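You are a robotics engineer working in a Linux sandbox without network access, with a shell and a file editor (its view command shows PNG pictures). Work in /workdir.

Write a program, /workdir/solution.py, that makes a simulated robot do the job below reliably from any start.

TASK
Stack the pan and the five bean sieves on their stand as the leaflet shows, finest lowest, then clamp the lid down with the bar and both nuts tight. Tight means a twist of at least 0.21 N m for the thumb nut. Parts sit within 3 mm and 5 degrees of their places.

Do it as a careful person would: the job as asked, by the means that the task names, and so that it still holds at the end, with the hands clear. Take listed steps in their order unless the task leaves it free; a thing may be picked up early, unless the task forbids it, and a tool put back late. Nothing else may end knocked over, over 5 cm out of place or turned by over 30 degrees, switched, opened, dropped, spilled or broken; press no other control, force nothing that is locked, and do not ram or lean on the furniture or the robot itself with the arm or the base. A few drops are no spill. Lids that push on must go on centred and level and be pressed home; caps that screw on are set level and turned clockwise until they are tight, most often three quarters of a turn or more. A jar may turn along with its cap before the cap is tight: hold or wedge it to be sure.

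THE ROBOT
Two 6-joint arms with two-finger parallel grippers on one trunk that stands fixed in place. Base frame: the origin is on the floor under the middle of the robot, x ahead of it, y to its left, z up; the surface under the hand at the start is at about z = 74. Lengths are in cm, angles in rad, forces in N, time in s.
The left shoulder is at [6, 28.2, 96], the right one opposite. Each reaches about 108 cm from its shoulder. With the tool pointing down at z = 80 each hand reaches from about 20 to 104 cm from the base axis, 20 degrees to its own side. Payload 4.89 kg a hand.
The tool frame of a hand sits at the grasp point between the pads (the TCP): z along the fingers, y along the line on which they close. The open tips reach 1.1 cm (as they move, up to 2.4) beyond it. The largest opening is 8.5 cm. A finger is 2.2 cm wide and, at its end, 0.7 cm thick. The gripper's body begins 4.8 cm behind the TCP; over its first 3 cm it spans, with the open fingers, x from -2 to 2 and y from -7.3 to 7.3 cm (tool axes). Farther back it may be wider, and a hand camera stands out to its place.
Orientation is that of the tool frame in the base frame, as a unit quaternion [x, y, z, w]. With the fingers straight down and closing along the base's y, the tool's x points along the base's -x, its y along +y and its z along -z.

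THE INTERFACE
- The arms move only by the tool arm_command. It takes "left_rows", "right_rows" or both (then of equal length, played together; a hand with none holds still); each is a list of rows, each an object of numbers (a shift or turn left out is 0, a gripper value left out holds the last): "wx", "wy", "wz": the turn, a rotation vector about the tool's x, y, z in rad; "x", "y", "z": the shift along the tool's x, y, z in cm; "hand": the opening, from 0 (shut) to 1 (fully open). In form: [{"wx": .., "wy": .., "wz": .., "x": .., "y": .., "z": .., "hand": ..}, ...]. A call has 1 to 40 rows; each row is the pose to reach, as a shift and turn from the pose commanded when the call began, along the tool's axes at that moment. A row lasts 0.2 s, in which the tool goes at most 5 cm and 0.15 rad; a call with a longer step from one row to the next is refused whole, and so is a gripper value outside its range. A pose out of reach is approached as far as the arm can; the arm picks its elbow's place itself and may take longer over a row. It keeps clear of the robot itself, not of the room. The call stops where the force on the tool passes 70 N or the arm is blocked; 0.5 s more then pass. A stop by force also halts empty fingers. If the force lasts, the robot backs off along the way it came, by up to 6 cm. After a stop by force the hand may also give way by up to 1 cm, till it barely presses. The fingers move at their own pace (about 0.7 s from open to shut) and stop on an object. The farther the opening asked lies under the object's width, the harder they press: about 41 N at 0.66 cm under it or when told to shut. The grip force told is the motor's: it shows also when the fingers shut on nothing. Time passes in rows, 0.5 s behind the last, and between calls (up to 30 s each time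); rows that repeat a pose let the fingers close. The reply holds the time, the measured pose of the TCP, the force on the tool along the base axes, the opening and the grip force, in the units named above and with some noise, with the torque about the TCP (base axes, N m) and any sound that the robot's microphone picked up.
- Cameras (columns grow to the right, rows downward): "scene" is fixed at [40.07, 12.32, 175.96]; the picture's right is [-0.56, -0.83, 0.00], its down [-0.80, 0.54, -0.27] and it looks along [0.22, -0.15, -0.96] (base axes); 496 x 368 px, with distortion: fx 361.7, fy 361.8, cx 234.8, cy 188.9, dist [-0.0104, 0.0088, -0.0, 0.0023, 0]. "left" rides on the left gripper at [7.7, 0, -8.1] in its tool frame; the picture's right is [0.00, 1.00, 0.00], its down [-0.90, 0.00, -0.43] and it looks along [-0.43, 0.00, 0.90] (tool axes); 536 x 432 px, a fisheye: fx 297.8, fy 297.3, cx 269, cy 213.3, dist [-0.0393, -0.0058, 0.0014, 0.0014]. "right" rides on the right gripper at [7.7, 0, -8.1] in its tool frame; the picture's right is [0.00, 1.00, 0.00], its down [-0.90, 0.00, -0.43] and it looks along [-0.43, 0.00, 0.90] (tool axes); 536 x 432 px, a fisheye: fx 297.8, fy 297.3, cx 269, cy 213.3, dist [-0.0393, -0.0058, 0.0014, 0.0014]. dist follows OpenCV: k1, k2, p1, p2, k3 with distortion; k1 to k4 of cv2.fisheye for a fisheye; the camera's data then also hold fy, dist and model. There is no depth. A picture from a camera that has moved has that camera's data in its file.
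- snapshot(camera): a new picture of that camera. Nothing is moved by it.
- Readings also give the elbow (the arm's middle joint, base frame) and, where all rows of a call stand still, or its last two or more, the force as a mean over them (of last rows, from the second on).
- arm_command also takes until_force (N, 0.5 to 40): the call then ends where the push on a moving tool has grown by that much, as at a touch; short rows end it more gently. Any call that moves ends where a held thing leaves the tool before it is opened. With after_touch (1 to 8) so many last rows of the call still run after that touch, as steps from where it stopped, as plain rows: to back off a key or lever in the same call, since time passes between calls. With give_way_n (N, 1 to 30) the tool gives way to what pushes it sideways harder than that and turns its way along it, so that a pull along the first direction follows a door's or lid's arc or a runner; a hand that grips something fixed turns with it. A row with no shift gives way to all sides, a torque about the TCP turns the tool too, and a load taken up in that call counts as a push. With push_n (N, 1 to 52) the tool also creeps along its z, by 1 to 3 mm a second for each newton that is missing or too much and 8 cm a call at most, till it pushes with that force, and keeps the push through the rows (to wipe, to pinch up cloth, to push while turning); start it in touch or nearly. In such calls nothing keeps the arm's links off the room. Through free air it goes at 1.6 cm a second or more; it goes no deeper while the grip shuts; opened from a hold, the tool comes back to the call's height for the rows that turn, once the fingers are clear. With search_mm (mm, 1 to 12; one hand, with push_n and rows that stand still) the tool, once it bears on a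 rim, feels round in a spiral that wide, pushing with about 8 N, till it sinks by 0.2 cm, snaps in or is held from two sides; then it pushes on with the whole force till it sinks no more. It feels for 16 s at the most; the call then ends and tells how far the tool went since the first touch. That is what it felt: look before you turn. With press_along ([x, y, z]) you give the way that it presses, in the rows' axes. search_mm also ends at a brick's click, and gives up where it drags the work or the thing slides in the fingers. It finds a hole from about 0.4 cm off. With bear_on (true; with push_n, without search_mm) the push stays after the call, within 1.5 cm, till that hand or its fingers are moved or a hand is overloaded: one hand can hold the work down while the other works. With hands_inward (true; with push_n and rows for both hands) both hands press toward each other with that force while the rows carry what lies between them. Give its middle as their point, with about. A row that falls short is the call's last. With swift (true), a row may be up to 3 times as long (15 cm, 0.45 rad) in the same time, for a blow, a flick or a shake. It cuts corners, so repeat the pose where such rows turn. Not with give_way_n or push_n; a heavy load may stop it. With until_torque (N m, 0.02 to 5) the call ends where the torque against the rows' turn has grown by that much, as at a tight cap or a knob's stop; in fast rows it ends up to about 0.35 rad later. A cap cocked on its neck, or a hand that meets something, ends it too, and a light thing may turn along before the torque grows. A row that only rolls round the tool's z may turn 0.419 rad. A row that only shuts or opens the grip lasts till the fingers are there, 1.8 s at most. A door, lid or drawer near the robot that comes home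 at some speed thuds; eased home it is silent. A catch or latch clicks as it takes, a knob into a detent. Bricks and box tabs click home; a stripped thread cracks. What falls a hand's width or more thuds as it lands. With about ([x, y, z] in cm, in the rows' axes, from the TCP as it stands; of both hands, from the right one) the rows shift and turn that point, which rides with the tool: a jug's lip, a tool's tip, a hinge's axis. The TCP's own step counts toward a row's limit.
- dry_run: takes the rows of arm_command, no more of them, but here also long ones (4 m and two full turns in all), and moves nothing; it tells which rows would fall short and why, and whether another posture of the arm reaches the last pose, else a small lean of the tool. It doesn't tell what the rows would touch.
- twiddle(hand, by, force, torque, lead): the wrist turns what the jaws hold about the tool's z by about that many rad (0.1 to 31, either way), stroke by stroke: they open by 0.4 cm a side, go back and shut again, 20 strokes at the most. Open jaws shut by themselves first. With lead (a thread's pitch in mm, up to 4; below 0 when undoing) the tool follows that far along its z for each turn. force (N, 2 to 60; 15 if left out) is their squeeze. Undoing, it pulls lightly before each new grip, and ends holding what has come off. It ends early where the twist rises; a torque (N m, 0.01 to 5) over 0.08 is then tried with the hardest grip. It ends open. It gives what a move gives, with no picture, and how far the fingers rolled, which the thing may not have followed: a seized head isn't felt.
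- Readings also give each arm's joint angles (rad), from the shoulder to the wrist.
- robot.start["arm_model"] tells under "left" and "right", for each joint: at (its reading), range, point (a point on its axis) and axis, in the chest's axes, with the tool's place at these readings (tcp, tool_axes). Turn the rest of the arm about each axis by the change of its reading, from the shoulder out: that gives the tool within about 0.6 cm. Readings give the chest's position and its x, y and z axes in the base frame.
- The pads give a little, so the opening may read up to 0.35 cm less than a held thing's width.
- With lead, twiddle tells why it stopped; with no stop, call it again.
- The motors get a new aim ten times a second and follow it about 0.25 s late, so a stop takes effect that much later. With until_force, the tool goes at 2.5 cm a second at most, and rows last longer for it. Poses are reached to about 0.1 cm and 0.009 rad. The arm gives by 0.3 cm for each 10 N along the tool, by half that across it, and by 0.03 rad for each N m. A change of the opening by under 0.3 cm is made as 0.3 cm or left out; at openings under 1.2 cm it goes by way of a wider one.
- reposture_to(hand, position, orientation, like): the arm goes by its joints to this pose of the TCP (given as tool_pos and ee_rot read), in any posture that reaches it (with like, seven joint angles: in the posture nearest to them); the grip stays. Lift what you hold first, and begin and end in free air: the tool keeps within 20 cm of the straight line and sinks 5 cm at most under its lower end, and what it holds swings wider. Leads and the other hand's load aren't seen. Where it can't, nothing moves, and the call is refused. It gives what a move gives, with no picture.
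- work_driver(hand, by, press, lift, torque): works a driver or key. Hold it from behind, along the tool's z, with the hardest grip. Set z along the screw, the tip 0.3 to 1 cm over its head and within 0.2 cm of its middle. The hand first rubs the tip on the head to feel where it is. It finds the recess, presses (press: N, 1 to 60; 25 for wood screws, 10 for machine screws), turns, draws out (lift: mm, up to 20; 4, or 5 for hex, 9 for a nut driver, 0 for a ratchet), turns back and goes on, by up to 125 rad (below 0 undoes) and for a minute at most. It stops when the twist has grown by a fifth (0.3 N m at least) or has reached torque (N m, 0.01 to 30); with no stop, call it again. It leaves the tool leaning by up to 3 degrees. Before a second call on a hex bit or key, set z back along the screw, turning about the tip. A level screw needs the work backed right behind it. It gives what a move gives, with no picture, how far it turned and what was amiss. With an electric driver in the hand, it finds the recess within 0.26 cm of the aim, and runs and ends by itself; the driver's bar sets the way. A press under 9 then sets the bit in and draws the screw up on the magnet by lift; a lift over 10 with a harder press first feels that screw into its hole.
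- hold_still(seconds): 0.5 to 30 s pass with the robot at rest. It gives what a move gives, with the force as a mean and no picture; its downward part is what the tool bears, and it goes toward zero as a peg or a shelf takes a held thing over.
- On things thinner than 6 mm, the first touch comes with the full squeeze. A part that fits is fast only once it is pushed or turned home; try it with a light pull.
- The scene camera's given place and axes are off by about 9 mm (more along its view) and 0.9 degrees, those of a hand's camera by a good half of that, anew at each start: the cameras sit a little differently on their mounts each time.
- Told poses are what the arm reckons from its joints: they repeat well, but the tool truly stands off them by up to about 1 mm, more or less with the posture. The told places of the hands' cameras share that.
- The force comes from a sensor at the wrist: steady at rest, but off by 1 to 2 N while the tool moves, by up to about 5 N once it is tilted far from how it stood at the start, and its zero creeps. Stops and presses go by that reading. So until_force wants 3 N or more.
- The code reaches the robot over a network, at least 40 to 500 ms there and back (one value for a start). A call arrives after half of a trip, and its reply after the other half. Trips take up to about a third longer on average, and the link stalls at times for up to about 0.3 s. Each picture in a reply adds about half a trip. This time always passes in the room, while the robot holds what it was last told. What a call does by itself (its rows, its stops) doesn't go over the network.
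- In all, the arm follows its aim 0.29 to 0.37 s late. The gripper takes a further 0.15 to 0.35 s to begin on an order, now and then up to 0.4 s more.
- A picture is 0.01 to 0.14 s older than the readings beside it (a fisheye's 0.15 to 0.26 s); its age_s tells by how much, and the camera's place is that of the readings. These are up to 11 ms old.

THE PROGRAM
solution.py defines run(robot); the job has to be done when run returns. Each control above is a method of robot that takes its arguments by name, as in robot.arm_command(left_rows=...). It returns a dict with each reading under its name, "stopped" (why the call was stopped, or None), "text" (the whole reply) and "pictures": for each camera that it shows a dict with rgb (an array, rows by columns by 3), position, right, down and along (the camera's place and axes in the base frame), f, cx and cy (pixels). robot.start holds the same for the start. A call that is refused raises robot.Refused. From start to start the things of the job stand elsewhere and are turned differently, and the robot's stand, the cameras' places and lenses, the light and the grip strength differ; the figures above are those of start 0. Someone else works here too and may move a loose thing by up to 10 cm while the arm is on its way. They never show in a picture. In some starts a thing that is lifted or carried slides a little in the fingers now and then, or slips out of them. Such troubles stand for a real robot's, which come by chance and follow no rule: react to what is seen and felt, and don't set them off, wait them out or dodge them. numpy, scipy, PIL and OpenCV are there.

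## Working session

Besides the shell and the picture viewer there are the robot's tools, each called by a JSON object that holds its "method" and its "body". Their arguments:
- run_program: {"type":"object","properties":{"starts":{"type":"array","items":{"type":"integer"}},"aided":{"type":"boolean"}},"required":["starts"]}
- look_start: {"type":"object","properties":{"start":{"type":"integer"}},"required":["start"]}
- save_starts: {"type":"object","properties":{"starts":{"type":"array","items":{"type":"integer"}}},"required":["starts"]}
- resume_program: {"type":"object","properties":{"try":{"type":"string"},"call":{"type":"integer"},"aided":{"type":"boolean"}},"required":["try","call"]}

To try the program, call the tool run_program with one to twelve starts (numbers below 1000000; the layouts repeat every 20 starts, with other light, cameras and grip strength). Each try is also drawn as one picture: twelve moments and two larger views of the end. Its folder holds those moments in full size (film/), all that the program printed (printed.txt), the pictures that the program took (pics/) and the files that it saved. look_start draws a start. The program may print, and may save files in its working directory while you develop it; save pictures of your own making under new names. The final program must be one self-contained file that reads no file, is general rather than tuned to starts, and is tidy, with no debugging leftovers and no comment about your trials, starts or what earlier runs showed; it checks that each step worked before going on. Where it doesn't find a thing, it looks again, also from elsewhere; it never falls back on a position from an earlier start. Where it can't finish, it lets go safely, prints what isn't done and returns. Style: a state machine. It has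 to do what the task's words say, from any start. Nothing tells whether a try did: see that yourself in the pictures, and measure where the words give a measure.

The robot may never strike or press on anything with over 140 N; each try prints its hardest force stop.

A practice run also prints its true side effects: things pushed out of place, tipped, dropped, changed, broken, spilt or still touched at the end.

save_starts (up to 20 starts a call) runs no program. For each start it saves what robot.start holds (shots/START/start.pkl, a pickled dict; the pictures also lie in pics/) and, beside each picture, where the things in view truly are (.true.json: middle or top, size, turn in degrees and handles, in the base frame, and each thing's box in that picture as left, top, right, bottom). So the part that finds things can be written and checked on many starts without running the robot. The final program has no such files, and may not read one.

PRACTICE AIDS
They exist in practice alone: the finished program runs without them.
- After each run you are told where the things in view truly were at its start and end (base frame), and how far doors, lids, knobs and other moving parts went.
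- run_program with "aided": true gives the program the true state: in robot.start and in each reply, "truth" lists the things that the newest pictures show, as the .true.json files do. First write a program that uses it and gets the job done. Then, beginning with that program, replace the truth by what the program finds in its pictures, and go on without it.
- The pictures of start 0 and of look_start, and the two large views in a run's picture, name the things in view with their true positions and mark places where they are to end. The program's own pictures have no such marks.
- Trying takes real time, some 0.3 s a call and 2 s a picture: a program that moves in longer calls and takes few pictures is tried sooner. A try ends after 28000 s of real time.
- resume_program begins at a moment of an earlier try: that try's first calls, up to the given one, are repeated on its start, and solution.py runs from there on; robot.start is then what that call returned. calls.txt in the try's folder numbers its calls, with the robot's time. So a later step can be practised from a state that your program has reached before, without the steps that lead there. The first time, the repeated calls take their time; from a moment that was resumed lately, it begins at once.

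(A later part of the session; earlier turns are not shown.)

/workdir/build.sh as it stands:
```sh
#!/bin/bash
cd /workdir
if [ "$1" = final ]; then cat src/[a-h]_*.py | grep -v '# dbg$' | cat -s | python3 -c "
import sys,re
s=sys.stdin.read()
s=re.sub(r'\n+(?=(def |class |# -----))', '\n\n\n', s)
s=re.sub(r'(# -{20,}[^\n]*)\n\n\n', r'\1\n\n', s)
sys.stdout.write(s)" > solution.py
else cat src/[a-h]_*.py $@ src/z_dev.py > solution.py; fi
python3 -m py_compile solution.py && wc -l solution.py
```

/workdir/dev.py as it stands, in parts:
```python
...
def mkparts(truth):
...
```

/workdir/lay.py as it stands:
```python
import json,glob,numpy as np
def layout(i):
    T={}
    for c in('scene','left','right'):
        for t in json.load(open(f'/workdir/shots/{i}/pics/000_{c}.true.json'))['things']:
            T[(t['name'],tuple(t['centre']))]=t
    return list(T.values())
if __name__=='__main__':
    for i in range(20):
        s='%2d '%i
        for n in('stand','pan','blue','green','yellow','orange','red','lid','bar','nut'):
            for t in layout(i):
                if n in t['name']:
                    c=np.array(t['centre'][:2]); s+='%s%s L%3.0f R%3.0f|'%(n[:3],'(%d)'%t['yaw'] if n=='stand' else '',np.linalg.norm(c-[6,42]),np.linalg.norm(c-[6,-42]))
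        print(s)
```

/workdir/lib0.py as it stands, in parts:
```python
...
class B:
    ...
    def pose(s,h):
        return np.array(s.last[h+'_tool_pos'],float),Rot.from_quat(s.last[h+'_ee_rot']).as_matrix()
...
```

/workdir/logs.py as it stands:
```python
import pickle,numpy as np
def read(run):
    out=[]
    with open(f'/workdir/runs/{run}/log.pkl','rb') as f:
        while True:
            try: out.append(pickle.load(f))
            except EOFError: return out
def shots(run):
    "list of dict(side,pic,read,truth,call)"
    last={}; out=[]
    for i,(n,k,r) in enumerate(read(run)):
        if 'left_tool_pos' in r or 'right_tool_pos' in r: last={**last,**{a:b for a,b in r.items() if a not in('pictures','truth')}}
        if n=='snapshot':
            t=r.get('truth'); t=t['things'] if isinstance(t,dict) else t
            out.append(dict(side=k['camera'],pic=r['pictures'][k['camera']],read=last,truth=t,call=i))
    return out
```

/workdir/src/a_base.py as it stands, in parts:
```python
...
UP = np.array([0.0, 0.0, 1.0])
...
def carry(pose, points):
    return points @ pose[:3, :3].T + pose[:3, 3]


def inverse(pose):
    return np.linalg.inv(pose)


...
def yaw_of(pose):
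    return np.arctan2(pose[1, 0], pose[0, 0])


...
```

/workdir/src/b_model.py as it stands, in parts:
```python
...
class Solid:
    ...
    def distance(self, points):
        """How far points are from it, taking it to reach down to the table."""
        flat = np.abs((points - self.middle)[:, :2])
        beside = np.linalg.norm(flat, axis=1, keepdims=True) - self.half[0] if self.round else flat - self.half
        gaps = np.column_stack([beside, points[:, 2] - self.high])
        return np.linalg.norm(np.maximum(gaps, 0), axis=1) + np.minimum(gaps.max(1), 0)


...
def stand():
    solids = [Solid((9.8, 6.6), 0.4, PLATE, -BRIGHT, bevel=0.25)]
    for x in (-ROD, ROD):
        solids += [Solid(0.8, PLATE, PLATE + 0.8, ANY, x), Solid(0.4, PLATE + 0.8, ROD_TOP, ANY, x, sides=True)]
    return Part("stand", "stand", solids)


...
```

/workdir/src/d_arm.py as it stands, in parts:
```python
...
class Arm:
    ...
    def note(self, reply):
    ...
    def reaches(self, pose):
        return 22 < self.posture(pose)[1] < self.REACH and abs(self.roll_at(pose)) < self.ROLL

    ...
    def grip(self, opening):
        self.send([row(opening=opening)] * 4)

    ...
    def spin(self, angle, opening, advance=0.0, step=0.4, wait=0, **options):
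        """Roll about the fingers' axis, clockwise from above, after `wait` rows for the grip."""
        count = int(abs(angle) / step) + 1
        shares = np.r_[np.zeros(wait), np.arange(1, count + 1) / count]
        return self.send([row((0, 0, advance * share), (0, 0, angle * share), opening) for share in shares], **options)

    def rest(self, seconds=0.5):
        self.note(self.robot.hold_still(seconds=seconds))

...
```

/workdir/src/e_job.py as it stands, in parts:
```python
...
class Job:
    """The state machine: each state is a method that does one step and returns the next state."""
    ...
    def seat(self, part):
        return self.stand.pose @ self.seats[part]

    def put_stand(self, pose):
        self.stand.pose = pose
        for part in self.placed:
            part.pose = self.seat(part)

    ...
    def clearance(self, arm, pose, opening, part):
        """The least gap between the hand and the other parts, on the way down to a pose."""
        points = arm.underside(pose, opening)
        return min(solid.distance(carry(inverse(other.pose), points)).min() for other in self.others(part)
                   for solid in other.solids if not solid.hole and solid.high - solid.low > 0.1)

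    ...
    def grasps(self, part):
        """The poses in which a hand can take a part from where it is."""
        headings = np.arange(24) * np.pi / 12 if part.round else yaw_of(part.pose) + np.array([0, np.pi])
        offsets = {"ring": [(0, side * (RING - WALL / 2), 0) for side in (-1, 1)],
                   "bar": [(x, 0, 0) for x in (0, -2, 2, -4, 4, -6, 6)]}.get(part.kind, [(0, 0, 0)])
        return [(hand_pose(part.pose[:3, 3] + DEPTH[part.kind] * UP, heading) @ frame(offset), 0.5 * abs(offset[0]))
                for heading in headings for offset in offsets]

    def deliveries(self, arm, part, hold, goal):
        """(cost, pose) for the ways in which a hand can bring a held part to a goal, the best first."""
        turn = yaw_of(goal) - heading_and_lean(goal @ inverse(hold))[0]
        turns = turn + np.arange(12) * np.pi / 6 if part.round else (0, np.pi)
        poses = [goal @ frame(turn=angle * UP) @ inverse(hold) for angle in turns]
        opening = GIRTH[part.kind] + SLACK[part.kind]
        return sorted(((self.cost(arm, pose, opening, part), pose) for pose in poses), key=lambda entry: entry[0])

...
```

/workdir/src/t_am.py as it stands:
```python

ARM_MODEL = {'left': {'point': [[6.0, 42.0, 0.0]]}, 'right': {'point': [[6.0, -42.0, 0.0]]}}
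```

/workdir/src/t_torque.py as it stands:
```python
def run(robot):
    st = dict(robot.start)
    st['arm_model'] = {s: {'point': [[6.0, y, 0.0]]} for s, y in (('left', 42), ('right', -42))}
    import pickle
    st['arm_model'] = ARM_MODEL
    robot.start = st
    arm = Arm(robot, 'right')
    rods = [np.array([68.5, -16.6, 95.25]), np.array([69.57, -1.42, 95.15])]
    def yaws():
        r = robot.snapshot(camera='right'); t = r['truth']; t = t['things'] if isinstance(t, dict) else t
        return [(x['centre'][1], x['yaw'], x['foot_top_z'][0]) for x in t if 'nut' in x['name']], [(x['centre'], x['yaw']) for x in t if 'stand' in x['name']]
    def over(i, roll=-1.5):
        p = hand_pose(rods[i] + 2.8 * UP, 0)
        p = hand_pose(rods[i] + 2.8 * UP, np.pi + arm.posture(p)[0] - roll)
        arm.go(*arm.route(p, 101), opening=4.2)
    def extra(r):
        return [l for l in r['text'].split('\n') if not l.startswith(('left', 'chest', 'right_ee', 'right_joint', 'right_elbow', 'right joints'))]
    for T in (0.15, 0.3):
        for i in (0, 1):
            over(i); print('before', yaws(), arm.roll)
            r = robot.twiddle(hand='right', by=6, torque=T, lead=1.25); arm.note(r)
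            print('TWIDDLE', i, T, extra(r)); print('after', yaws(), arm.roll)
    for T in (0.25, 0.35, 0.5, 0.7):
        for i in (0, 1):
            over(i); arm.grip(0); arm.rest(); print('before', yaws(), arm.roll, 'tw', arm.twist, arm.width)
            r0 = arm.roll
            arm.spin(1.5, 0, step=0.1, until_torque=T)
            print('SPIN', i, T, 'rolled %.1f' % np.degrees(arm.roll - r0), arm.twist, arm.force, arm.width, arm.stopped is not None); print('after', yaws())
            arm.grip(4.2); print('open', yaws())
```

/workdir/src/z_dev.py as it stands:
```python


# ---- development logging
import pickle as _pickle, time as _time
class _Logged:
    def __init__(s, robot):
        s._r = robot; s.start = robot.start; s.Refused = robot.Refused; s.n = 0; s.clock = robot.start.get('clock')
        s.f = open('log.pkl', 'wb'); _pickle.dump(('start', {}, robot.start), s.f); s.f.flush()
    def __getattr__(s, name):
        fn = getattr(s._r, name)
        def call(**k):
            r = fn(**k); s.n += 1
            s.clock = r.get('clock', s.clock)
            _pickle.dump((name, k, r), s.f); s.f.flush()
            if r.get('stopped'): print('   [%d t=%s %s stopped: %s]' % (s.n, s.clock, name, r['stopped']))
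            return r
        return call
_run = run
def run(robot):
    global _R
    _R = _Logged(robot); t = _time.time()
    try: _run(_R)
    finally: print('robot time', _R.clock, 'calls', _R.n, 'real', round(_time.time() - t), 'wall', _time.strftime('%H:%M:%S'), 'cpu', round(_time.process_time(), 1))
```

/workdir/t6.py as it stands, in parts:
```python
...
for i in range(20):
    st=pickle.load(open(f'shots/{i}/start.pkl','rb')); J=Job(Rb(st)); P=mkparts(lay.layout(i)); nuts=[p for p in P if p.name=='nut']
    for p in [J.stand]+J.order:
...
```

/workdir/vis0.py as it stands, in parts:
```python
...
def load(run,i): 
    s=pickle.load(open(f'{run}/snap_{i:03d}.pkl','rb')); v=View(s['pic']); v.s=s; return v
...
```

```bash
cd /workdir; sed 's/stopped in row.*hand): //; s/; the commanded.*//; s/, \[(\[69.0, -9.0, 85.1\], -94.0)\]//' runs/009_start0/printed.txt | cut -c1-900; python3 - <<'E'
from logs import read
for n,k,r in read('009_start0'):
    for l in r.get('text','').split('\n'):
        if 'sound' in l or 'crack' in l or 'heard' in l: print(l)
E
```

```text
before ([(-16.6, -27.0, 95.2), (-1.4, 67.0, 95.2)]) -1.494
   [3 t=702.9 twiddle stopped: the twist at the wrist rose to the torque asked for]
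TWIDDLE 0 0.15 ['clock: 702.9', 'right_tool_pos: [68.47, -16.56, 98.05]', 'right_wrist_force: [0.4, -0.2, -0.2]', 'right_mean force: [0.22, -0.24, -0.08]', 'right_torque: [0.05, 0.05, -0.01]', 'right_width: 4.48', 'right_gripper_force: 0.1', 'fingers rolled: 1.833', 'strokes: 3', 'stopped: the twist at the wrist rose to the torque asked for']
after ([(-16.6, -160.0, 95.2), (-1.4, 67.0, 95.2)]) -0.243
before ([(-16.6, -160.0, 95.2), (-1.4, 67.0, 95.2)]) -1.496
   [7 t=720.3 twiddle stopped: the twist at the wrist rose to the torque asked for]
TWIDDLE 1 0.15 ['clock: 720.3', 'right_tool_pos: [69.58, -1.44, 98.0]', 'right_wrist_force: [-0.1, -0.3, 0.1]', 'right_mean force: [0.12, -0.35, 0.27]', 'right_torque: [0.04, -0.02, 0.01]', 'right_width: 4.45', 'right_gripper_force: 0.0', 'fingers rolled: 0.0', 'strokes: 2', 'stopped: the twist at the wrist rose to the torque asked for']
after ([(-16.6, -160.0, 95.2), (-1.4, 64.0, 95.2)]) -1.492
before ([(-16.6, -160.0, 95.2), (-1.4, 64.0, 95.2)]) -1.492
   [11 t=735.7 twiddle stopped: the twist at the wrist rose to the torque asked for]
TWIDDLE 0 0.3 ['clock: 735.7', 'right_tool_pos: [68.49, -16.61, 98.1]', 'right_wrist_force: [0.2, -0.6, 0.1]', 'right_mean force: [0.33, -0.41, 0.13]', 'right_torque: [0.07, 0.03, 0.0]', 'right_width: 4.45', 'right_gripper_force: 0.1', 'fingers rolled: 0.122', 'strokes: 2', 'stopped: the twist at the wrist rose to the torque asked for']
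after ([(-16.6, -170.0, 95.2), (-1.4, 64.0, 95.2)]) -1.307
before ([(-16.6, -170.0, 95.2), (-1.4, 64.0, 95.2)]) -1.496
   [15 t=751.6 twiddle stopped: the twist at the wrist rose to the torque asked for]
TWIDDLE 1 0.3 ['clock: 751.6', 'right_tool_pos: [69.57, -1.44, 97.89]', 'right_wrist_force: [0.3, -0.1, 0.0]', 'right_mean force: [0.21, -0.21, -0.11]', 'right_torque: [0.01, 0.04, -0.01]', 'right_width: 4.4', 'right_gripper_force: 0.1', 'fingers rolled: 0.0', 'strokes: 2', 'stopped: the twist at the wrist rose to the torque asked for']
after ([(-16.6, -170.0, 95.2), (-1.4, 50.0, 95.2)]) -1.281
before ([(-16.6, -170.0, 95.2), (-1.4, 50.0, 95.2)]) -1.494 tw -0.02 3.0
   [21 t=758.4 arm_command stopped: the torque grew by the amount asked
SPIN 0 0.25 rolled 1.7 -0.24 [1.4 0.5 0.2] 2.97 True
after ([(-16.6, -167.0, 95.2), (-1.4, 50.0, 95.2)])
open ([(-16.6, -166.0, 95.2), (-1.4, 50.0, 95.2)])
before ([(-16.6, -166.0, 95.2), (-1.4, 50.0, 95.2)]) -1.492 tw -0.01 3.0
   [29 t=767.8 arm_command stopped: the torque grew by the amount asked
SPIN 1 0.25 rolled 1.5 -0.25 [1.9 0.9 0.3] 3.0 True
after ([(-16.6, -166.0, 95.2), (-1.4, 49.0, 95.2)])
open ([(-16.6, -166.0, 95.2), (-1.4, 49.0, 95.2)])
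before ([(-16.6, -166.0, 95.2), (-1.4, 49.0, 95.2)]) -1.497 tw -0.03 2.97
   [37 t=777.4 arm_command stopped: the torque grew by the amount asked
SPIN 0 0.35 rolled 13.6 -0.27 [-0.4  0.1  0.2] 2.88 True
after ([(-16.6, -172.0, 95.2), (-1.4, 49.0, 95.2)])
open ([(-16.6, -172.0, 95.2), (-1.4, 49.0, 95.2)])
before ([(-16.6, -172.0, 95.2), (-1.4, 49.0, 95.2)]) -1.496 tw -0.01 3.0
   [45 t=787.0 arm_command stopped: the torque grew by the amount asked
SPIN 1 0.35 rolled 16.0 -0.27 [-1.   0.6 -0.1] 2.88 True
after ([(-16.6, -172.0, 95.2), (-1.4, 47.0, 95.2)])
open ([(-16.6, -172.0, 95.2), (-1.4, 47.0, 95.2)])
before ([(-16.6, -172.0, 95.2), (-1.4, 47.0, 95.2)]) -1.492 tw 0.03 3.0
   [53 t=799.2 arm_command stopped: the torque grew by the amount asked
SPIN 0 0.5 rolled 52.2 -0.33 [0.  0.1 0.4] 2.91 True
after ([(-16.6, 150.0, 95.2), (-1.4, 47.0, 95.2)])
open ([(-16.6, 150.0, 95.2), (-1.4, 47.0, 95.2)])
before ([(-16.6, 150.0, 95.2), (-1.4, 47.0, 95.2)]) -1.497 tw 0.03 3.0
   [61 t=812.5 arm_command stopped: the torque grew by the amount asked
SPIN 1 0.5 rolled 42.9 -0.45 [0.1 0.  0.2] 2.88 True
after ([(-16.6, 150.0, 95.2), (-1.4, 20.0, 95.2)])
open ([(-16.6, 150.0, 95.2), (-1.4, 20.0, 95.2)])
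before ([(-16.6, 150.0, 95.2), (-1.4, 20.0, 95.2)]) -1.494 tw 0.12 2.97
SPIN 0 0.7 rolled 85.0 0.42 [-0.2 -1.3  0.4] 3.0 False
after ([(-16.6, 128.0, 95.2), (-1.4, 20.0, 95.2)])
open ([(-16.6, 128.0, 95.1), (-1.4, 20.0, 95.2)])
before ([(-16.6, 128.0, 95.1), (-1.4, 20.0, 95.2)]) -1.496 tw -0.02 3.0
   [77 t=841.6 arm_command stopped: the torque grew by the amount asked
SPIN 1 0.7 rolled 70.1 -0.2 [-0.5  1.4  0. ] 2.91 True
after ([(-16.6, 128.0, 95.2), (-1.4, -4.0, 95.2)])
open ([(-16.6, 128.0, 95.2), (-1.4, -4.0, 95.2)])
robot time 843.8 calls 80 real 577 wall 19:23:22 cpu 1.7
```

```bash
cd /workdir && python3 - <<'E'
s=open('src/t_torque.py').read()
i=s.index("    for T in (0.15, 0.3):")
s=s[:i]+'''    def yaw(i): return [y[1] for y in yaws()[0] if abs(y[0] - rods[i][1]) < 1]
    for i in (0, 1):
        over(i); r = robot.twiddle(hand='right', by=6, torque=0.15, lead=1.25); arm.note(r); print('TW', i, yaw(i))
    for rnd in range(3):
        for i in (0, 1):
            over(i); arm.grip(0); arm.rest(); print('nut', i, 'round', rnd, yaw(i), arm.roll, 'tw', arm.twist, arm.width)
            for k in range(5):
                arm.spin(0.14, 0, step=0.03); t0 = arm.twist
                if k == 4:
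                    arm.rest(3)
                print('   roll %.0f' % np.degrees(arm.roll + 1.5), t0, arm.twist, arm.width, arm.force, yaw(i))
            arm.grip(4.2)
    for T in (0.6, 0.9, 1.5):
        for i in (0, 1):
            over(i)
            r = robot.twiddle(hand='right', by=3, torque=T, lead=1.25); arm.note(r)
            print('TWIDDLE', i, T, extra(r)[7:]); print('after', yaws(), arm.roll)
'''
open('src/t_torque.py','w').write(s)
E
./build.sh src/t_am.py src/t_torque.py
```

```text
1358 solution.py
```

{"method": "resume_program", "body": {"try": "008_start0", "call": 359, "aided": true}}

```text
start 0: the program ran to its end; ended at 959 s after 124 calls; force stops 0; side effects: none; picture: runs/010_start0/film.png
truly, at the start (base frame, cm): sieve stand middle [69.0, -9.0, 85.1], turned -94.0 degrees; silver catch pan middle [68.4, -28.6, 75.8], turned -66.0 degrees; blue sieve middle [71.1, 17.8, 75.8], turned -76.0 degrees; green sieve middle [67.2, -45.9, 75.8], turned 7.0 degrees; yellow sieve middle [85.7, 20.8, 75.8], turned 83.0 degrees; orange sieve middle [83.5, 1.5, 75.8], turned -90.0 degrees; red sieve middle [55.0, 14.6, 75.8], turned 119.0 degrees; sieve lid middle [83.5, -14.5, 75.7], turned 90.0 degrees; black clamp bar middle [57.6, -13.5, 74.6], turned -89.0 degrees; thumb nut middle [53.2, 0.8, 74.8], turned -151.0 degrees; thumb nut middle [41.5, -21.6, 74.8], turned 88.0 degrees; cork stopper middle [65.5, 30.0, 75.1], turned 90.0 degrees; cork stopper middle [65.5, 36.8, 75.1], turned 90.0 degrees; cork stopper middle [72.3, 30.0, 75.1], turned 90.0 degrees; cork stopper middle [72.3, 36.8, 75.1], turned 90.0 degrees; cork stopper middle [79.1, 30.0, 75.1], turned 90.0 degrees
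truly, at the end (base frame, cm): sieve stand middle [69.0, -9.0, 85.1], turned -94.0 degrees; silver catch pan middle [69.0, -9.0, 77.8], turned -41.0 degrees; blue sieve middle [69.0, -9.0, 80.6], turned -109.0 degrees; green sieve middle [69.0, -9.0, 83.4], turned 78.0 degrees; yellow sieve middle [69.0, -9.0, 86.2], turned 49.0 degrees; orange sieve middle [68.9, -9.0, 89.0], turned -93.0 degrees; red sieve middle [69.0, -9.0, 91.8], turned 116.0 degrees; sieve lid middle [69.0, -9.0, 94.5], turned 85.0 degrees; black clamp bar middle [69.0, -9.1, 94.6], turned -94.0 degrees; thumb nut middle [68.5, -16.6, 96.0], turned 129.0 degrees; thumb nut middle [69.5, -1.4, 96.0], turned -13.0 degrees; sieve leaflet middle [99.9, -10.0, 87.3], turned -90.0 degrees; cork stopper middle [72.3, 30.0, 75.1], turned 90.0 degrees; cork stopper middle [65.5, 30.0, 75.1], turned 90.0 degrees; cork stopper middle [79.1, 30.0, 75.1], turned 90.0 degrees; cork stopper middle [65.5, 36.8, 75.1], turned 90.0 degrees
.499 tw 0.03 2.91
   roll 7 0.3 0.3 2.91 [ 4.5 -1.1  0.2] [57.0]
   roll 15 0.34 0.34 2.91 [ 0.4 -1.1  0.2] [49.0]
   roll 23 0.41 0.41 2.91 [-2.1 -1.   1.3] [42.0]
   roll 31 0.43 0.43 2.91 [-1.5 -0.1  1. ] [34.0]
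   roll 40 0.32 0.21 2.91 [ 0.01 -0.51  0.51] [26.0]
nut 0 round 1 [164.0] -1.497 tw -0.07 2.97
   roll 7 0.34 0.34 2.88 [-0.1 -0.5  0.5] [164.0]
   roll 15 0.49 0.49 2.91 [1.2 0.2 0.3] [158.0]
   roll 23 0.55 0.55 2.91 [-0.8 -0.6  1.1] [151.0]
   roll 31 0.57 0.57 2.91 [-0.8  0.1  1.1] [143.0]
   roll 40 0.52 0.21 2.91 [-0.05 -0.49  0.74] [136.0]
nut 1 round 1 [26.0] -1.492 tw -0.03 2.97
   roll 7 0.35 0.35 2.88 [ 0.7  0.1 -0.1] [26.0]
   roll 15 0.49 0.49 2.91 [1.  0.  0.1] [20.0]
   roll 23 0.54 0.54 2.91 [3.1 2.4 0.1] [13.0]
   roll 31 0.56 0.56 2.91 [-0.1 -0.3  0.8] [6.0]
   roll 40 0.45 0.16 2.97 [ 0.22 -0.31  0.84] [0.0]
nut 0 round 2 [136.0] -1.497 tw -0.09 2.97
   roll 7 0.42 0.42 2.91 [0.3 0.  0.3] [135.0]
   roll 15 0.5 0.5 2.97 [-2.9  1.1  0.4] [135.0]
   roll 23 0.32 0.32 3.0 [ 0.9 -0.3  0.4] [134.0]
   roll 32 0.19 0.19 2.97 [-0.4 -0.6 -0.2] [134.0]
   roll 40 0.44 0.27 2.91 [-4.03  1.14  0.56] [134.0]
nut 1 round 2 [0.0] -1.489 tw -0.09 2.91
   roll 7 0.6 0.6 2.91 [-2.7 -2.6  0. ] [-1.0]
   roll 15 0.62 0.62 2.97 [-5.2 -1.7 -0.2] [-7.0]
   roll 24 0.44 0.44 3.0 [-5.5 -3.  -0.2] [-8.0]
   roll 32 0.22 0.22 2.97 [-5.6 -1.8  0.2] [-8.0]
   roll 41 0.27 -0.03 2.88 [-3.38  0.53  0.16] [-8.0]
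TWIDDLE 0 0.6 ['fingers rolled: 3.002', 'strokes: 3']
after ([(-16.6, 131.0, 95.2), (-1.4, -8.0, 95.2)], [([69.0, -9.0, 85.1], -94.0)]) 1.555
   [108 t=893.4 twiddle stopped: the twist at the wrist rose to the torque asked for]
TWIDDLE 1 0.6 ['fingers rolled: 0.122', 'strokes: 2', 'stopped: the twist at the wrist rose to the torque asked for']
after ([(-16.6, 131.0, 95.2), (-1.4, -8.0, 95.2)], [([69.0, -9.0, 85.1], -94.0)]) -1.213
TWIDDLE 0 0.9 ['fingers rolled: 3.002', 'strokes: 2']
after ([(-16.6, 130.0, 95.2), (-1.4, -8.0, 95.2)], [([69.0, -9.0, 85.1], -94.0)]) 1.503
TWIDDLE 1 0.9 ['fingers rolled: 3.002', 'strokes: 2']
after ([(-16.6, 130.0, 95.2), (-1.4, -11.0, 95.2)], [([69.0, -9.0, 85.1], -94.0)]) 1.501
TWIDDLE 0 1.5 ['fingers rolled: 3.002', 'strokes: 2']
after ([(-16.6, 129.0, 95.2), (-1.4, -11.0, 95.2)], [([69.0, -9.0, 85.1], -94.0)]) 1.51
TWIDDLE 1 1.5 ['fingers rolled: 3.002', 'strokes: 2']
after ([(-16.6, 129.0, 95.2), (-1.4, -13.0, 95.2)], [([69.0, -9.0, 85.1], -94.0)]) 1.503
robot time 958.7 calls 124 real 1015 wall 19:42:25 cpu 1.4
```

```bash
cd /workdir; sed 's/stopped in row.*hand): //; s/; the commanded.*//' runs/010_start0/printed.txt | cut -c1-500
```

```text
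   [2 t=702.2 twiddle stopped: the twist at the wrist rose to the torque asked for]
TW 0 [-156.0]
   [5 t=719.1 twiddle stopped: the twist at the wrist rose to the torque asked for]
TW 1 [64.0]
nut 0 round 0 [-156.0] -1.492 tw 0.06 2.91
   roll 8 0.25 0.25 2.91 [-0.9 -0.7  3.5] [-164.0]
   roll 16 0.3 0.3 2.91 [-0.3  0.   1. ] [-172.0]
   roll 24 0.3 0.3 2.91 [-1.7 -0.9  0.8] [-179.0]
   roll 32 0.39 0.39 2.91 [-2.   0.5  1.5] [173.0]
   roll 40 0.26 0.2 2.91 [ 0.17 -0.61  0.35] [164.0]
nut 1 round 0 [64.0] -1.499 tw 0.03 2.91
   roll 7 0.3 0.3 2.91 [ 4.5 -1.1  0.2] [57.0]
   roll 15 0.34 0.34 2.91 [ 0.4 -1.1  0.2] [49.0]
   roll 23 0.41 0.41 2.91 [-2.1 -1.   1.3] [42.0]
   roll 31 0.43 0.43 2.91 [-1.5 -0.1  1. ] [34.0]
   roll 40 0.32 0.21 2.91 [ 0.01 -0.51  0.51] [26.0]
nut 0 round 1 [164.0] -1.497 tw -0.07 2.97
   roll 7 0.34 0.34 2.88 [-0.1 -0.5  0.5] [164.0]
   roll 15 0.49 0.49 2.91 [1.2 0.2 0.3] [158.0]
   roll 23 0.55 0.55 2.91 [-0.8 -0.6  1.1] [151.0]
   roll 31 0.57 0.57 2.91 [-0.8  0.1  1.1] [143.0]
   roll 40 0.52 0.21 2.91 [-0.05 -0.49  0.74] [136.0]
nut 1 round 1 [26.0] -1.492 tw -0.03 2.97
   roll 7 0.35 0.35 2.88 [ 0.7  0.1 -0.1] [26.0]
   roll 15 0.49 0.49 2.91 [1.  0.  0.1] [20.0]
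   roll 23 0.54 0.54 2.91 [3.1 2.4 0.1] [13.0]
   roll 31 0.56 0.56 2.91 [-0.1 -0.3  0.8] [6.0]
   roll 40 0.45 0.16 2.97 [ 0.22 -0.31  0.84] [0.0]
nut 0 round 2 [136.0] -1.497 tw -0.09 2.97
   roll 7 0.42 0.42 2.91 [0.3 0.  0.3] [135.0]
   roll 15 0.5 0.5 2.97 [-2.9  1.1  0.4] [135.0]
   roll 23 0.32 0.32 3.0 [ 0.9 -0.3  0.4] [134.0]
   roll 32 0.19 0.19 2.97 [-0.4 -0.6 -0.2] [134.0]
   roll 40 0.44 0.27 2.91 [-4.03  1.14  0.56] [134.0]
nut 1 round 2 [0.0] -1.489 tw -0.09 2.91
   roll 7 0.6 0.6 2.91 [-2.7 -2.6  0. ] [-1.0]
   roll 15 0.62 0.62 2.97 [-5.2 -1.7 -0.2] [-7.0]
   roll 24 0.44 0.44 3.0 [-5.5 -3.  -0.2] [-8.0]
   roll 32 0.22 0.22 2.97 [-5.6 -1.8  0.2] [-8.0]
   roll 41 0.27 -0.03 2.88 [-3.38  0.53  0.16] [-8.0]
TWIDDLE 0 0.6 ['fingers rolled: 3.002', 'strokes: 3']
after ([(-16.6, 131.0, 95.2), (-1.4, -8.0, 95.2)], [([69.0, -9.0, 85.1], -94.0)]) 1.555
   [108 t=893.4 twiddle stopped: the twist at the wrist rose to the torque asked for]
TWIDDLE 1 0.6 ['fingers rolled: 0.122', 'strokes: 2', 'stopped: the twist at the wrist rose to the torque asked for']
after ([(-16.6, 131.0, 95.2), (-1.4, -8.0, 95.2)], [([69.0, -9.0, 85.1], -94.0)]) -1.213
TWIDDLE 0 0.9 ['fingers rolled: 3.002', 'strokes: 2']
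after ([(-16.6, 130.0, 95.2), (-1.4, -8.0, 95.2)], [([69.0, -9.0, 85.1], -94.0)]) 1.503
TWIDDLE 1 0.9 ['fingers rolled: 3.002', 'strokes: 2']
after ([(-16.6, 130.0, 95.2), (-1.4, -11.0, 95.2)], [([69.0, -9.0, 85.1], -94.0)]) 1.501
TWIDDLE 0 1.5 ['fingers rolled: 3.002', 'strokes: 2']
after ([(-16.6, 129.0, 95.2), (-1.4, -11.0, 95.2)], [([69.0, -9.0, 85.1], -94.0)]) 1.51
TWIDDLE 1 1.5 ['fingers rolled: 3.002', 'strokes: 2']
after ([(-16.6, 129.0, 95.2), (-1.4, -13.0, 95.2)], [([69.0, -9.0, 85.1], -94.0)]) 1.503
robot time 958.7 calls 124 real 1015 wall 19:42:25 cpu 1.4
```

```bash
cd /workdir && python3 - <<'E'
from dev import *
L=read('008_start5')
for i in list(range(214,230))+list(range(340,347)):
    n,k,r=L[i]
    if n=='snapshot':
        t=r['truth']; t=t['things'] if isinstance(t,dict) else t
        print(i,'snap',[(x['centre'],x['yaw']) for x in t if 'bar' in x['name']])
    else: print(i,n,r['clock'],r['right_tool_pos'],r['right_wrist_force'],r['right_torque'],r['right_width'],r['right_gripper_force'],(r['stopped'] or '')[:60],[l for l in r['text'].split('\n') if not l.startswith(('left','right','chest','clock','stopped'))])
print(L[5][2].keys(), L[6][2].keys())
for s in (0,2,3,5):
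    for i,(n,k,r) in enumerate(read('008_start%d'%s)):
        x=[l for l in r.get('text','').split('\n') if not l.startswith(('left','right','chest','clock','stopped'))]
        if x and n not in('snapshot','start'): print(s,i,x)
E
```

```text
214 arm_command 435.4 [51.25, -8.6, 85.61] [-0.8, 0.7, 1.1] [-0.08, -0.11, 0.01] 4.36 0.1  []
215 hold_still 436.9 [51.25, -8.6, 85.63] [-0.8, 0.7, 1.1] [-0.07, -0.11, 0.01] 4.36 0.2  []
216 snap [([51.2, -8.6, 74.6], -147.0)]
217 arm_command 440.1 [51.23, -8.66, 79.59] [-1.2, 0.7, 0.9] [-0.09, -0.16, -0.01] 4.36 0.1  []
218 arm_command 442.9 [51.18, -8.64, 76.71] [-0.9, 0.9, 1.2] [-0.11, -0.11, 0.01] 4.36 0.0  []
219 arm_command 445.6 [51.18, -8.65, 76.72] [0.1, 0.7, 0.6] [-0.09, 0.02, 0.01] 0.0 34.6  []
220 hold_still 447.1 [51.18, -8.65, 76.72] [-0.3, 0.9, 0.7] [-0.1, -0.03, 0.01] 0.0 35.1  []
221 arm_command 449.9 [51.18, -8.65, 76.72] [-0.2, 0.8, 0.6] [-0.11, -0.02, 0.01] 4.39 0.2  []
222 arm_command 452.8 [51.25, -8.62, 103.5] [-0.5, 0.9, 1.0] [-0.12, -0.06, -0.01] 4.39 0.1  []
223 arm_command 455.4 [51.18, -8.63, 85.61] [-0.2, 1.2, 0.9] [-0.14, -0.04, 0.0] 4.36 0.1  []
224 hold_still 457.0 [51.18, -8.63, 85.64] [-0.7, 1.3, 0.7] [-0.16, -0.1, 0.0] 4.36 0.0  []
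225 snap [([49.2, -1.1, 74.6], -148.0)]
226 arm_command 461.9 [49.17, -1.05, 85.62] [-0.4, 1.2, 0.9] [-0.17, -0.06, 0.01] 4.36 0.0  []
227 hold_still 463.5 [49.17, -1.07, 85.63] [-0.5, 1.2, 1.0] [-0.16, -0.07, 0.01] 4.36 0.0  []
228 snap [([49.2, -1.1, 74.6], -148.0)]
229 arm_command 466.7 [49.15, -1.07, 79.64] [-0.5, 0.7, 0.8] [-0.09, -0.06, 0.01] 4.36 0.0  []
340 arm_command 751.2 [69.39, -2.35, 98.36] [-0.3, 1.3, 0.3] [-0.18, -0.05, -0.01] 3.93 0.0  []
341 arm_command 753.0 [69.4, -2.34, 98.35] [-0.4, 1.1, 0.0] [-0.14, -0.06, 0.0] 3.96 0.1  []
342 arm_command 755.6 [69.4, -2.31, 98.35] [-0.8, 1.5, 0.9] [-0.1, -0.01, 0.01] 2.9 43.5  []
343 hold_still 757.1 [69.4, -2.31, 98.35] [-1.0, 2.0, 0.7] [-0.16, -0.05, 0.03] 2.9 43.7  []
344 arm_command 759.1 [69.35, -2.31, 103.06] [-2.1, 1.9, -36.3] [-0.14, -0.24, -0.07] 3.07 43.8  []
345 arm_command 761.2 [67.22, -3.24, 104.43] [-0.1, 0.7, 0.3] [-0.08, -0.05, 0.0] 0.0 30.6 stopped in row 4 (right hand): the held thing left the tool; []
346 hold_still 762.7 [67.2, -3.25, 104.43] [-1.0, 0.7, 0.9] [-0.1, -0.16, 0.01] 0.0 31.5  []
dict_keys(['stopped', 'text', 'taken', 'truth', 'pictures']) dict_keys(['stopped', 'text', 'clock', 'left_tool_pos', 'left_ee_rot', 'left_wrist_force', 'left_torque', 'left_width', 'left_gripper_force', 'left_joint angles', 'left_elbow', 'right_tool_pos', 'right_ee_rot', 'right_wrist_force', 'right_torque', 'right_width', 'right_gripper_force', 'right_joint angles', 'right_elbow', "left joints allow a turn about the tool's z of", "right joints allow a turn about the tool's z of", 'chest position', 'chest axes', 'truth', 'pictures'])
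3 108 ['the right tool went since the first touch: [-0.47, -0.52, -0.08]']
```

```bash
cd /workdir && sed 's/stopped in row.*hand): //; s/; the commanded.*//' runs/008_start3/printed.txt | sed -n '/== approach blue/,/== take yellow/p' | cut -c1-250; python3 - <<'E'
from dev import *
L=read('008_start3')
for i in list(range(88,125)):
    n,k,r=L[i]
    if n=='snapshot':
        t=r['truth']; t=t['things'] if isinstance(t,dict) else t
        print(i,'snap',[(x['centre'],x['yaw'],x['tilt']) for x in t if 'green' in x['name']])
    elif n=='arm_command': print(i,n,r['clock'],r['right_tool_pos'],r['right_wrist_force'],r['right_torque'],r['right_width'],r['right_gripper_force'],(r['stopped'] or '')[:160])
E
```

```text
== approach blue right t 145.3 call 86
      find green 0.72 (60.31 -39.48 74.00 t 0.0 0.0 y 0.0)
      grasp right (56.66 -35.82 78.00 t 0.0 0.0 y -135.0) moved 0.12 gap 7.95
== take green right t 150.7 call 89
      grip 0.43 [ 0.55 -0.3   0.17] (56.67 -35.82 77.99 t -0.2 0.2 y -135.0)
      in hand green (-0.06 -5.21 3.97 t 0.0 0.3 y -135.0) 0.69 | loose (-0.07 -5.19 3.93 t 0.1 0.5 y -135.0) 0.68 
      in hand green (-0.05 -5.16 3.97 t 0.0 0.3 y -135.0) 0.83 | loose (-0.08 -5.18 3.98 t 0.3 0.3 y -135.0) 0.83 
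== sight green right t 165.3 call 98
      in hand green (0.15 -4.91 3.97 t 0.0 0.3 y -135.0) 0.41 | loose (0.13 -4.95 4.20 t 0.5 -0.8 y -135.0) 0.72 LOOSE
      stand (64.82 -6.51 74.00 t 0.0 0.0 y 91.6) 0.9095022624434389
      below blue (64.86 -6.47 78.80 t 0.0 0.0 y 91.6) 0.6526315789473685 off [0.04 0.04]
== lower green right t 170.2 call 101
      in hand green (0.12 -4.96 4.21 t 0.5 -0.9 y -135.0) 0.73 | loose (0.06 -5.11 4.43 t 0.6 -0.6 y -135.0) 0.94 LOOSE
      stand (64.81 -6.49 74.00 t 0.0 0.0 y 91.6) 0.9680851063829787
      below blue (64.81 -6.46 78.80 t 0.0 0.0 y 91.6) 0.851063829787234 off [0.   0.03]
      over [ 0.04 -0.02  1.41] [ 0.26  0.61 -1.22]
   [107 t=180.2 arm_command stopped: the force on the tool changed by as much as was asked
      touched True short 0.23 [-0.02  0.05] [0.4 0.3 0.9]
      searched short 0.15 [-0.5  -0.46] [-1.03  0.07  6.81]
== inspect green right t 200.7 call 109
      stand (64.80 -6.50 74.00 t 0.0 0.0 y 91.6) 0.8793774319066148
      seated green (-0.01 0.18 -0.02 t -0.2 -0.2 y -0.0) 0.9
== approach green right t 204.0 call 112
      find yellow 0.89 (77.37 20.07 74.00 t 0.0 0.0 y 0.0)
      grasp left (72.89 17.48 78.00 t 0.0 0.0 y 120.0) moved 0.27 gap 5.61
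== take yellow left t 213.8 call 116
89 snap [([60.3, -39.4, 75.8], -105.0, 0)]
90 arm_command 153.0 [56.65, -35.81, 81.03] [0.8, 0.2, -0.2] [-0.03, 0.13, -0.01] 2.09 0.1 
91 arm_command 155.7 [56.67, -35.81, 77.99] [0.6, -0.1, 0.1] [0.02, 0.09, 0.0] 2.09 0.0 
92 arm_command 158.0 [56.67, -35.82, 77.99] [0.4, -0.4, 0.4] [0.01, 0.07, -0.03] 0.43 35.0 
94 snap [([60.3, -39.4, 75.8], -105.0, 0)]
95 arm_command 161.6 [56.66, -35.8, 80.02] [0.3, 0.1, -1.8] [0.02, 0.11, -0.03] 0.43 34.4 
96 arm_command 164.1 [56.62, -35.8, 103.52] [0.7, 0.5, -1.8] [-0.04, 0.16, -0.03] 0.43 35.2 
98 snap [([60.2, -39.4, 101.3], -104.0, 0)]
99 arm_command 169.0 [59.64, -3.65, 103.47] [0.6, 0.2, -1.1] [-0.03, 0.13, 0.0] 0.43 34.6 
101 snap [([64.7, -3.6, 100.6], -57.0, 0)]
102 arm_command 172.9 [59.84, -6.49, 90.05] [0.9, 0.1, -1.1] [-0.03, 0.19, 0.0] 0.43 34.8 
104 snap [([65.0, -6.4, 87.3], -57.0, 1)]
105 arm_command 176.4 [59.72, -6.54, 87.38] [0.4, 0.7, -1.3] [-0.11, 0.11, -0.01] 0.43 34.8 
107 arm_command 180.2 [59.66, -6.47, 86.21] [0.4, 0.3, 0.9] [0.03, 0.07, -0.01] 0.43 35.2 stopped in row 9 (right hand): the force on the tool changed by as much as was asked; the commanded pose now lies on the row's line, as far along as the tool go
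108 arm_command 197.7 [59.18, -6.98, 86.13] [1.6, 1.3, 7.4] [-0.18, -0.08, 0.02] 0.43 34.9 
109 arm_command 200.7 [59.21, -6.96, 86.14] [0.3, 0.1, 0.1] [-0.01, 0.08, 0.01] 2.09 0.0 
110 arm_command 202.8 [59.3, -7.22, 103.13] [0.6, 0.2, -0.4] [-0.03, 0.1, -0.02] 2.09 0.0 
112 snap [([64.6, -6.5, 83.4], -53.0, 0)]
113 arm_command 208.5 [39.73, -45.92, 108.13] [0.4, 0.5, -0.1] [-0.06, 0.08, -0.01] 2.09 0.2 
114 arm_command 212.6 [39.75, -45.9, 108.13] [0.6, 0.4, -0.3] [-0.05, 0.11, -0.01] 2.09 0.1 
116 snap [([64.6, -6.5, 83.4], -53.0, 0)]
117 arm_command 216.2 [39.75, -45.9, 108.13] [0.4, 0.4, -0.4] [-0.06, 0.09, -0.01] 2.09 0.0 
118 arm_command 218.7 [39.75, -45.91, 108.13] [0.5, 0.3, -0.3] [-0.04, 0.09, -0.02] 2.09 0.1 
119 arm_command 221.0 [39.75, -45.9, 108.13] [0.8, 0.5, -0.4] [-0.07, 0.13, -0.02] 2.09 0.1 
121 snap [([64.6, -6.5, 83.4], -53.0, 0)]
122 arm_command 224.3 [39.75, -45.9, 108.13] [0.5, 0.3, -0.8] [-0.04, 0.1, -0.02] 2.09 0.0 
123 arm_command 226.8 [39.75, -45.9, 108.13] [0.4, 0.2, -0.4] [-0.02, 0.07, -0.01] 2.09 0.1 
```

```bash
cd /workdir && cat > t7.py <<'E'
from dev import *
import lay
for i in range(20):
    P=mkparts(lay.layout(i)); S=[p for p in P if p.name=='stand'][0]
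    s='%2d stand %s yaw %.0f |'%(i,S.pose[:2,3],np.degrees(yaw_of(S.pose)))
    for p in P:
        if p.kind=='bar':
            d=S.solids[0].distance(carry(inverse(S.pose)@p.pose,p.solids[0].rim+UP)).min()
            s+=' bar %s yaw %.0f gap %.1f|'%(p.pose[:2,3]-S.pose[:2,3],np.degrees(yaw_of(p.pose)),d)
    for p in P:
        if p.kind=='nut':
            d=S.solids[0].distance(carry(inverse(S.pose)@p.pose,p.solids[0].rim+UP)).min()
            s+=' nut %s gap %.1f'%(p.pose[:2,3]-S.pose[:2,3],d)
    print(s)
E
python3 t7.py
```

```text
 0 stand [69. -9.] yaw -94 | bar [-11.4  -4.5] yaw -89 gap 2.3| nut [-15.8   9.8] gap 8.4 nut [-27.5 -12.6] gap 19.0
 1 stand [ 68.4 -10.3] yaw -91 | bar [-10.4  -1.7] yaw -90 gap 1.9| nut [-22.2  -3. ] gap 14.1 nut [ 17.8 -21.5] gap 14.8
 2 stand [62.3 -2.8] yaw -90 | bar [-19.  -14.2] yaw -117 gap 6.8| nut [ -3.2 -19.2] gap 7.9 nut [-10.1 -26.7] gap 15.8
 3 stand [64.8 -6.4] yaw -88 | bar [-17.    0.8] yaw -53 gap 3.8| nut [ -5.2 -15.1] gap 3.6 nut [ -0.2 -22.2] gap 10.9
 4 stand [63.4 -0.5] yaw -97 | bar [-20.9  -9.8] yaw 90 gap 11.5| nut [ -9.5 -30.5] gap 20.2 nut [ -3.1 -20.1] gap 9.1
 5 stand [ 69.5 -10. ] yaw -90 | bar [-18.3   1.4] yaw -147 gap 3.2| nut [-14.7 -22.8] gap 13.8 nut [ -7.2 -17.5] gap 6.3
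 6 stand [69.5 -5. ] yaw -90 | bar [-20.5   2.1] yaw -13 gap 4.6| nut [ -9.9 -26.1] gap 15.2 nut [-10.  -33.9] gap 22.9
 7 stand [ 58.1 -21.4] yaw -88 | bar [-10.1  -0.6] yaw -90 gap 1.5| nut [-10.5  14.8] gap 4.9 nut [-12.6 -15.2] gap 6.7
 8 stand [ 64.8 -20.5] yaw -90 | bar [-19.7  -6.5] yaw -22 gap 4.0| nut [-18.6 -21.7] gap 15.4 nut [  0.2 -20.7] gap 9.4
 9 stand [69.5 -5. ] yaw -90 | bar [-18.6  -0.5] yaw 89 gap 10.1| nut [  1.5 -13.6] gap 2.3 nut [-11.   -2.4] gap 2.9
10 stand [ 60.6 -10.6] yaw 0 | bar [ -4.1 -16.6] yaw 179 gap 8.2| nut [-16.9   4.7] gap 5.6 nut [-17.3  -3. ] gap 6.0
11 stand [ 57.2 -22.3] yaw -99 | bar [-20.6  -3.5] yaw -39 gap 4.5| nut [-20.  -14.6] gap 11.9 nut [  7.8 -35.2] gap 23.2
12 stand [ 46.3 -21.4] yaw 169 | bar [-7.4 29.1] yaw -83 gap 11.5| nut [17.4 -8.7] gap 7.5 nut [ 8.3 13. ] gap 6.3
13 stand [63.1 -4.2] yaw -91 | bar [-11.1 -24.8] yaw 72 gap 6.5| nut [-16.1  -0.4] gap 8.0 nut [-16.9  10.1] gap 9.0
14 stand [ 59.7 -13.9] yaw -91 | bar [-10.2   1.1] yaw -90 gap 1.8| nut [ -6.9 -17.4] gap 6.2 nut [-1.  15.4] gap 4.1
15 stand [74.9 -2.6] yaw 92 | bar [-18.6  -4.1] yaw 72 gap 7.4| nut [ -3.7 -13.6] gap 2.2 nut [-11.9 -30.7] gap 20.0
16 stand [ 67.2 -16.6] yaw -89 | bar [-15.4  -5.7] yaw 121 gap 3.8| nut [-18.1   6.2] gap 9.9 nut [ -6.2 -36.7] gap 25.3
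17 stand [ 59.  -11.5] yaw -90 | bar [-12.   -8.7] yaw -96 gap 2.8| nut [-5.2 13.9] gap 2.6 nut [-20.   -0.9] gap 11.9
18 stand [58.4 -8.3] yaw -93 | bar [-10.4  -3.7] yaw -90 gap 1.6| nut [ -0.9 -14.1] gap 2.9 nut [-17.8 -11.7] gap 9.5
19 stand [64.5 -5. ] yaw -90 | bar [-17.3  -0.6] yaw 44 gap 3.0| nut [-11.7 -14.4] gap 5.4 nut [-20.  -12.5] gap 12.2
```

```bash
cd /workdir && cat > t8.py <<'E'
from dev import *
class Rb:
    def __init__(s,st): s.start=st; s.clock=0; s.n=0
import lay,sys
for i in (9,11,18):
    st=pickle.load(open(f'shots/{i}/start.pkl','rb')); J=Job(Rb(st)); P=mkparts(lay.layout(i)); nuts=[p for p in P if p.name=='nut']
    for p in [J.stand]+J.order:
        q=nuts.pop() if p.kind=='nut' else [q for q in P if q.name==p.name][0]; p.pose=q.pose
    J.placed=J.order[:-1]; J.put_stand(J.stand.pose); p=J.order[-1]
    print(i,p.pose[:3,3],J.stand.pose[:3,3])
    for a in J.arms:
        print(a.side,[ '%.1f'%J.clearance(a,g,4.25,p) if a.reaches(g) else '-' for g,_ in J.grasps(p)])
        g=J.grasps(p)[12][0]
        print('   deliv',['%.1f'%c for c,_ in J.deliveries(a,p,inverse(g)@p.pose,J.seat(p))])
E
python3 t8.py
```

```text
9 [ 71.  -18.6  74. ] [69.5 -5.  74. ]
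left ['-1.4', '-1.6', '-1.7', '-0.7', '-1.1', '-1.3', '-1.7', '-1.8', '-1.5', '-0.7', '-1.1', '-0.8', '-1.4', '-1.6', '-1.7', '-0.7', '-1.1', '-0.7', '-1.3', '-1.1', '-1.3', '-', '-', '-0.8']
   deliv ['8.2', '8.2', '8.2', '8.2', '8.4', '8.7', '8.8', '9.1', '9.2', '9.8', '9.9', 'inf']
right ['-', '-', '-1.7', '-0.7', '-1.1', '-1.3', '-1.7', '-1.8', '-1.5', '-0.7', '-1.1', '-0.8', '-1.4', '-1.6', '-1.7', '-0.7', '-1.1', '-0.7', '-1.3', '-1.1', '-1.3', '-0.7', '-1.1', '-0.8']
   deliv ['4.8', '4.8', '4.9', '5.0', '5.1', '5.2', '5.4', '5.7', '6.2', '6.2', 'inf', 'inf']
11 [ 37.2 -36.9  74. ] [ 57.2 -22.3  74. ]
left ['4.9', '4.9', '4.9', '4.9', '4.9', '4.9', '4.9', '4.9', '4.9', '4.9', '4.9', '4.9', '4.9', '4.9', '4.9', '4.9', '4.9', '4.9', '4.9', '-', '-', '-', '4.9', '4.9']
   deliv ['inf', 'inf', 'inf', 'inf', 'inf', 'inf', 'inf', 'inf', 'inf', 'inf', 'inf', 'inf']
right ['-', '-', '-', '-', '-', '-', '-', '-', '-', '-', '-', '-', '-', '-', '-', '-', '-', '-', '-', '-', '-', '-', '-', '-']
   deliv ['4.4', '4.4', '4.5', '4.6', '4.7', '4.7', '4.9', '5.3', '5.6', '5.9', '6.2', 'inf']
18 [ 57.5 -22.4  74. ] [58.4 -8.3 74. ]
left ['-1.6', '-1.5', '-0.6', '-0.7', '-0.9', '-1.7', '-1.7', '-1.5', '-0.6', '-0.7', '-0.9', '-1.6', '-1.6', '-1.5', '-0.6', '-0.7', '-1.1', '-0.9', '-0.8', '-1.1', '-0.6', '-', '-', '-1.6']
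   deliv ['5.9', '5.9', '5.9', '6.0', '6.2', '6.4', '6.5', '6.9', '6.9', '7.5', '7.7', 'inf']
right ['-', '-', '-0.6', '-0.7', '-0.9', '-1.7', '-1.7', '-1.5', '-0.6', '-0.7', '-0.9', '-1.6', '-1.6', '-1.5', '-0.6', '-0.7', '-1.1', '-0.9', '-0.8', '-1.1', '-0.6', '-0.7', '-0.9', '-1.6']
   deliv ['4.5', '4.5', '4.7', '4.7', '4.7', '5.0', '5.2', '5.3', '5.9', '5.9', 'inf', 'inf']
```

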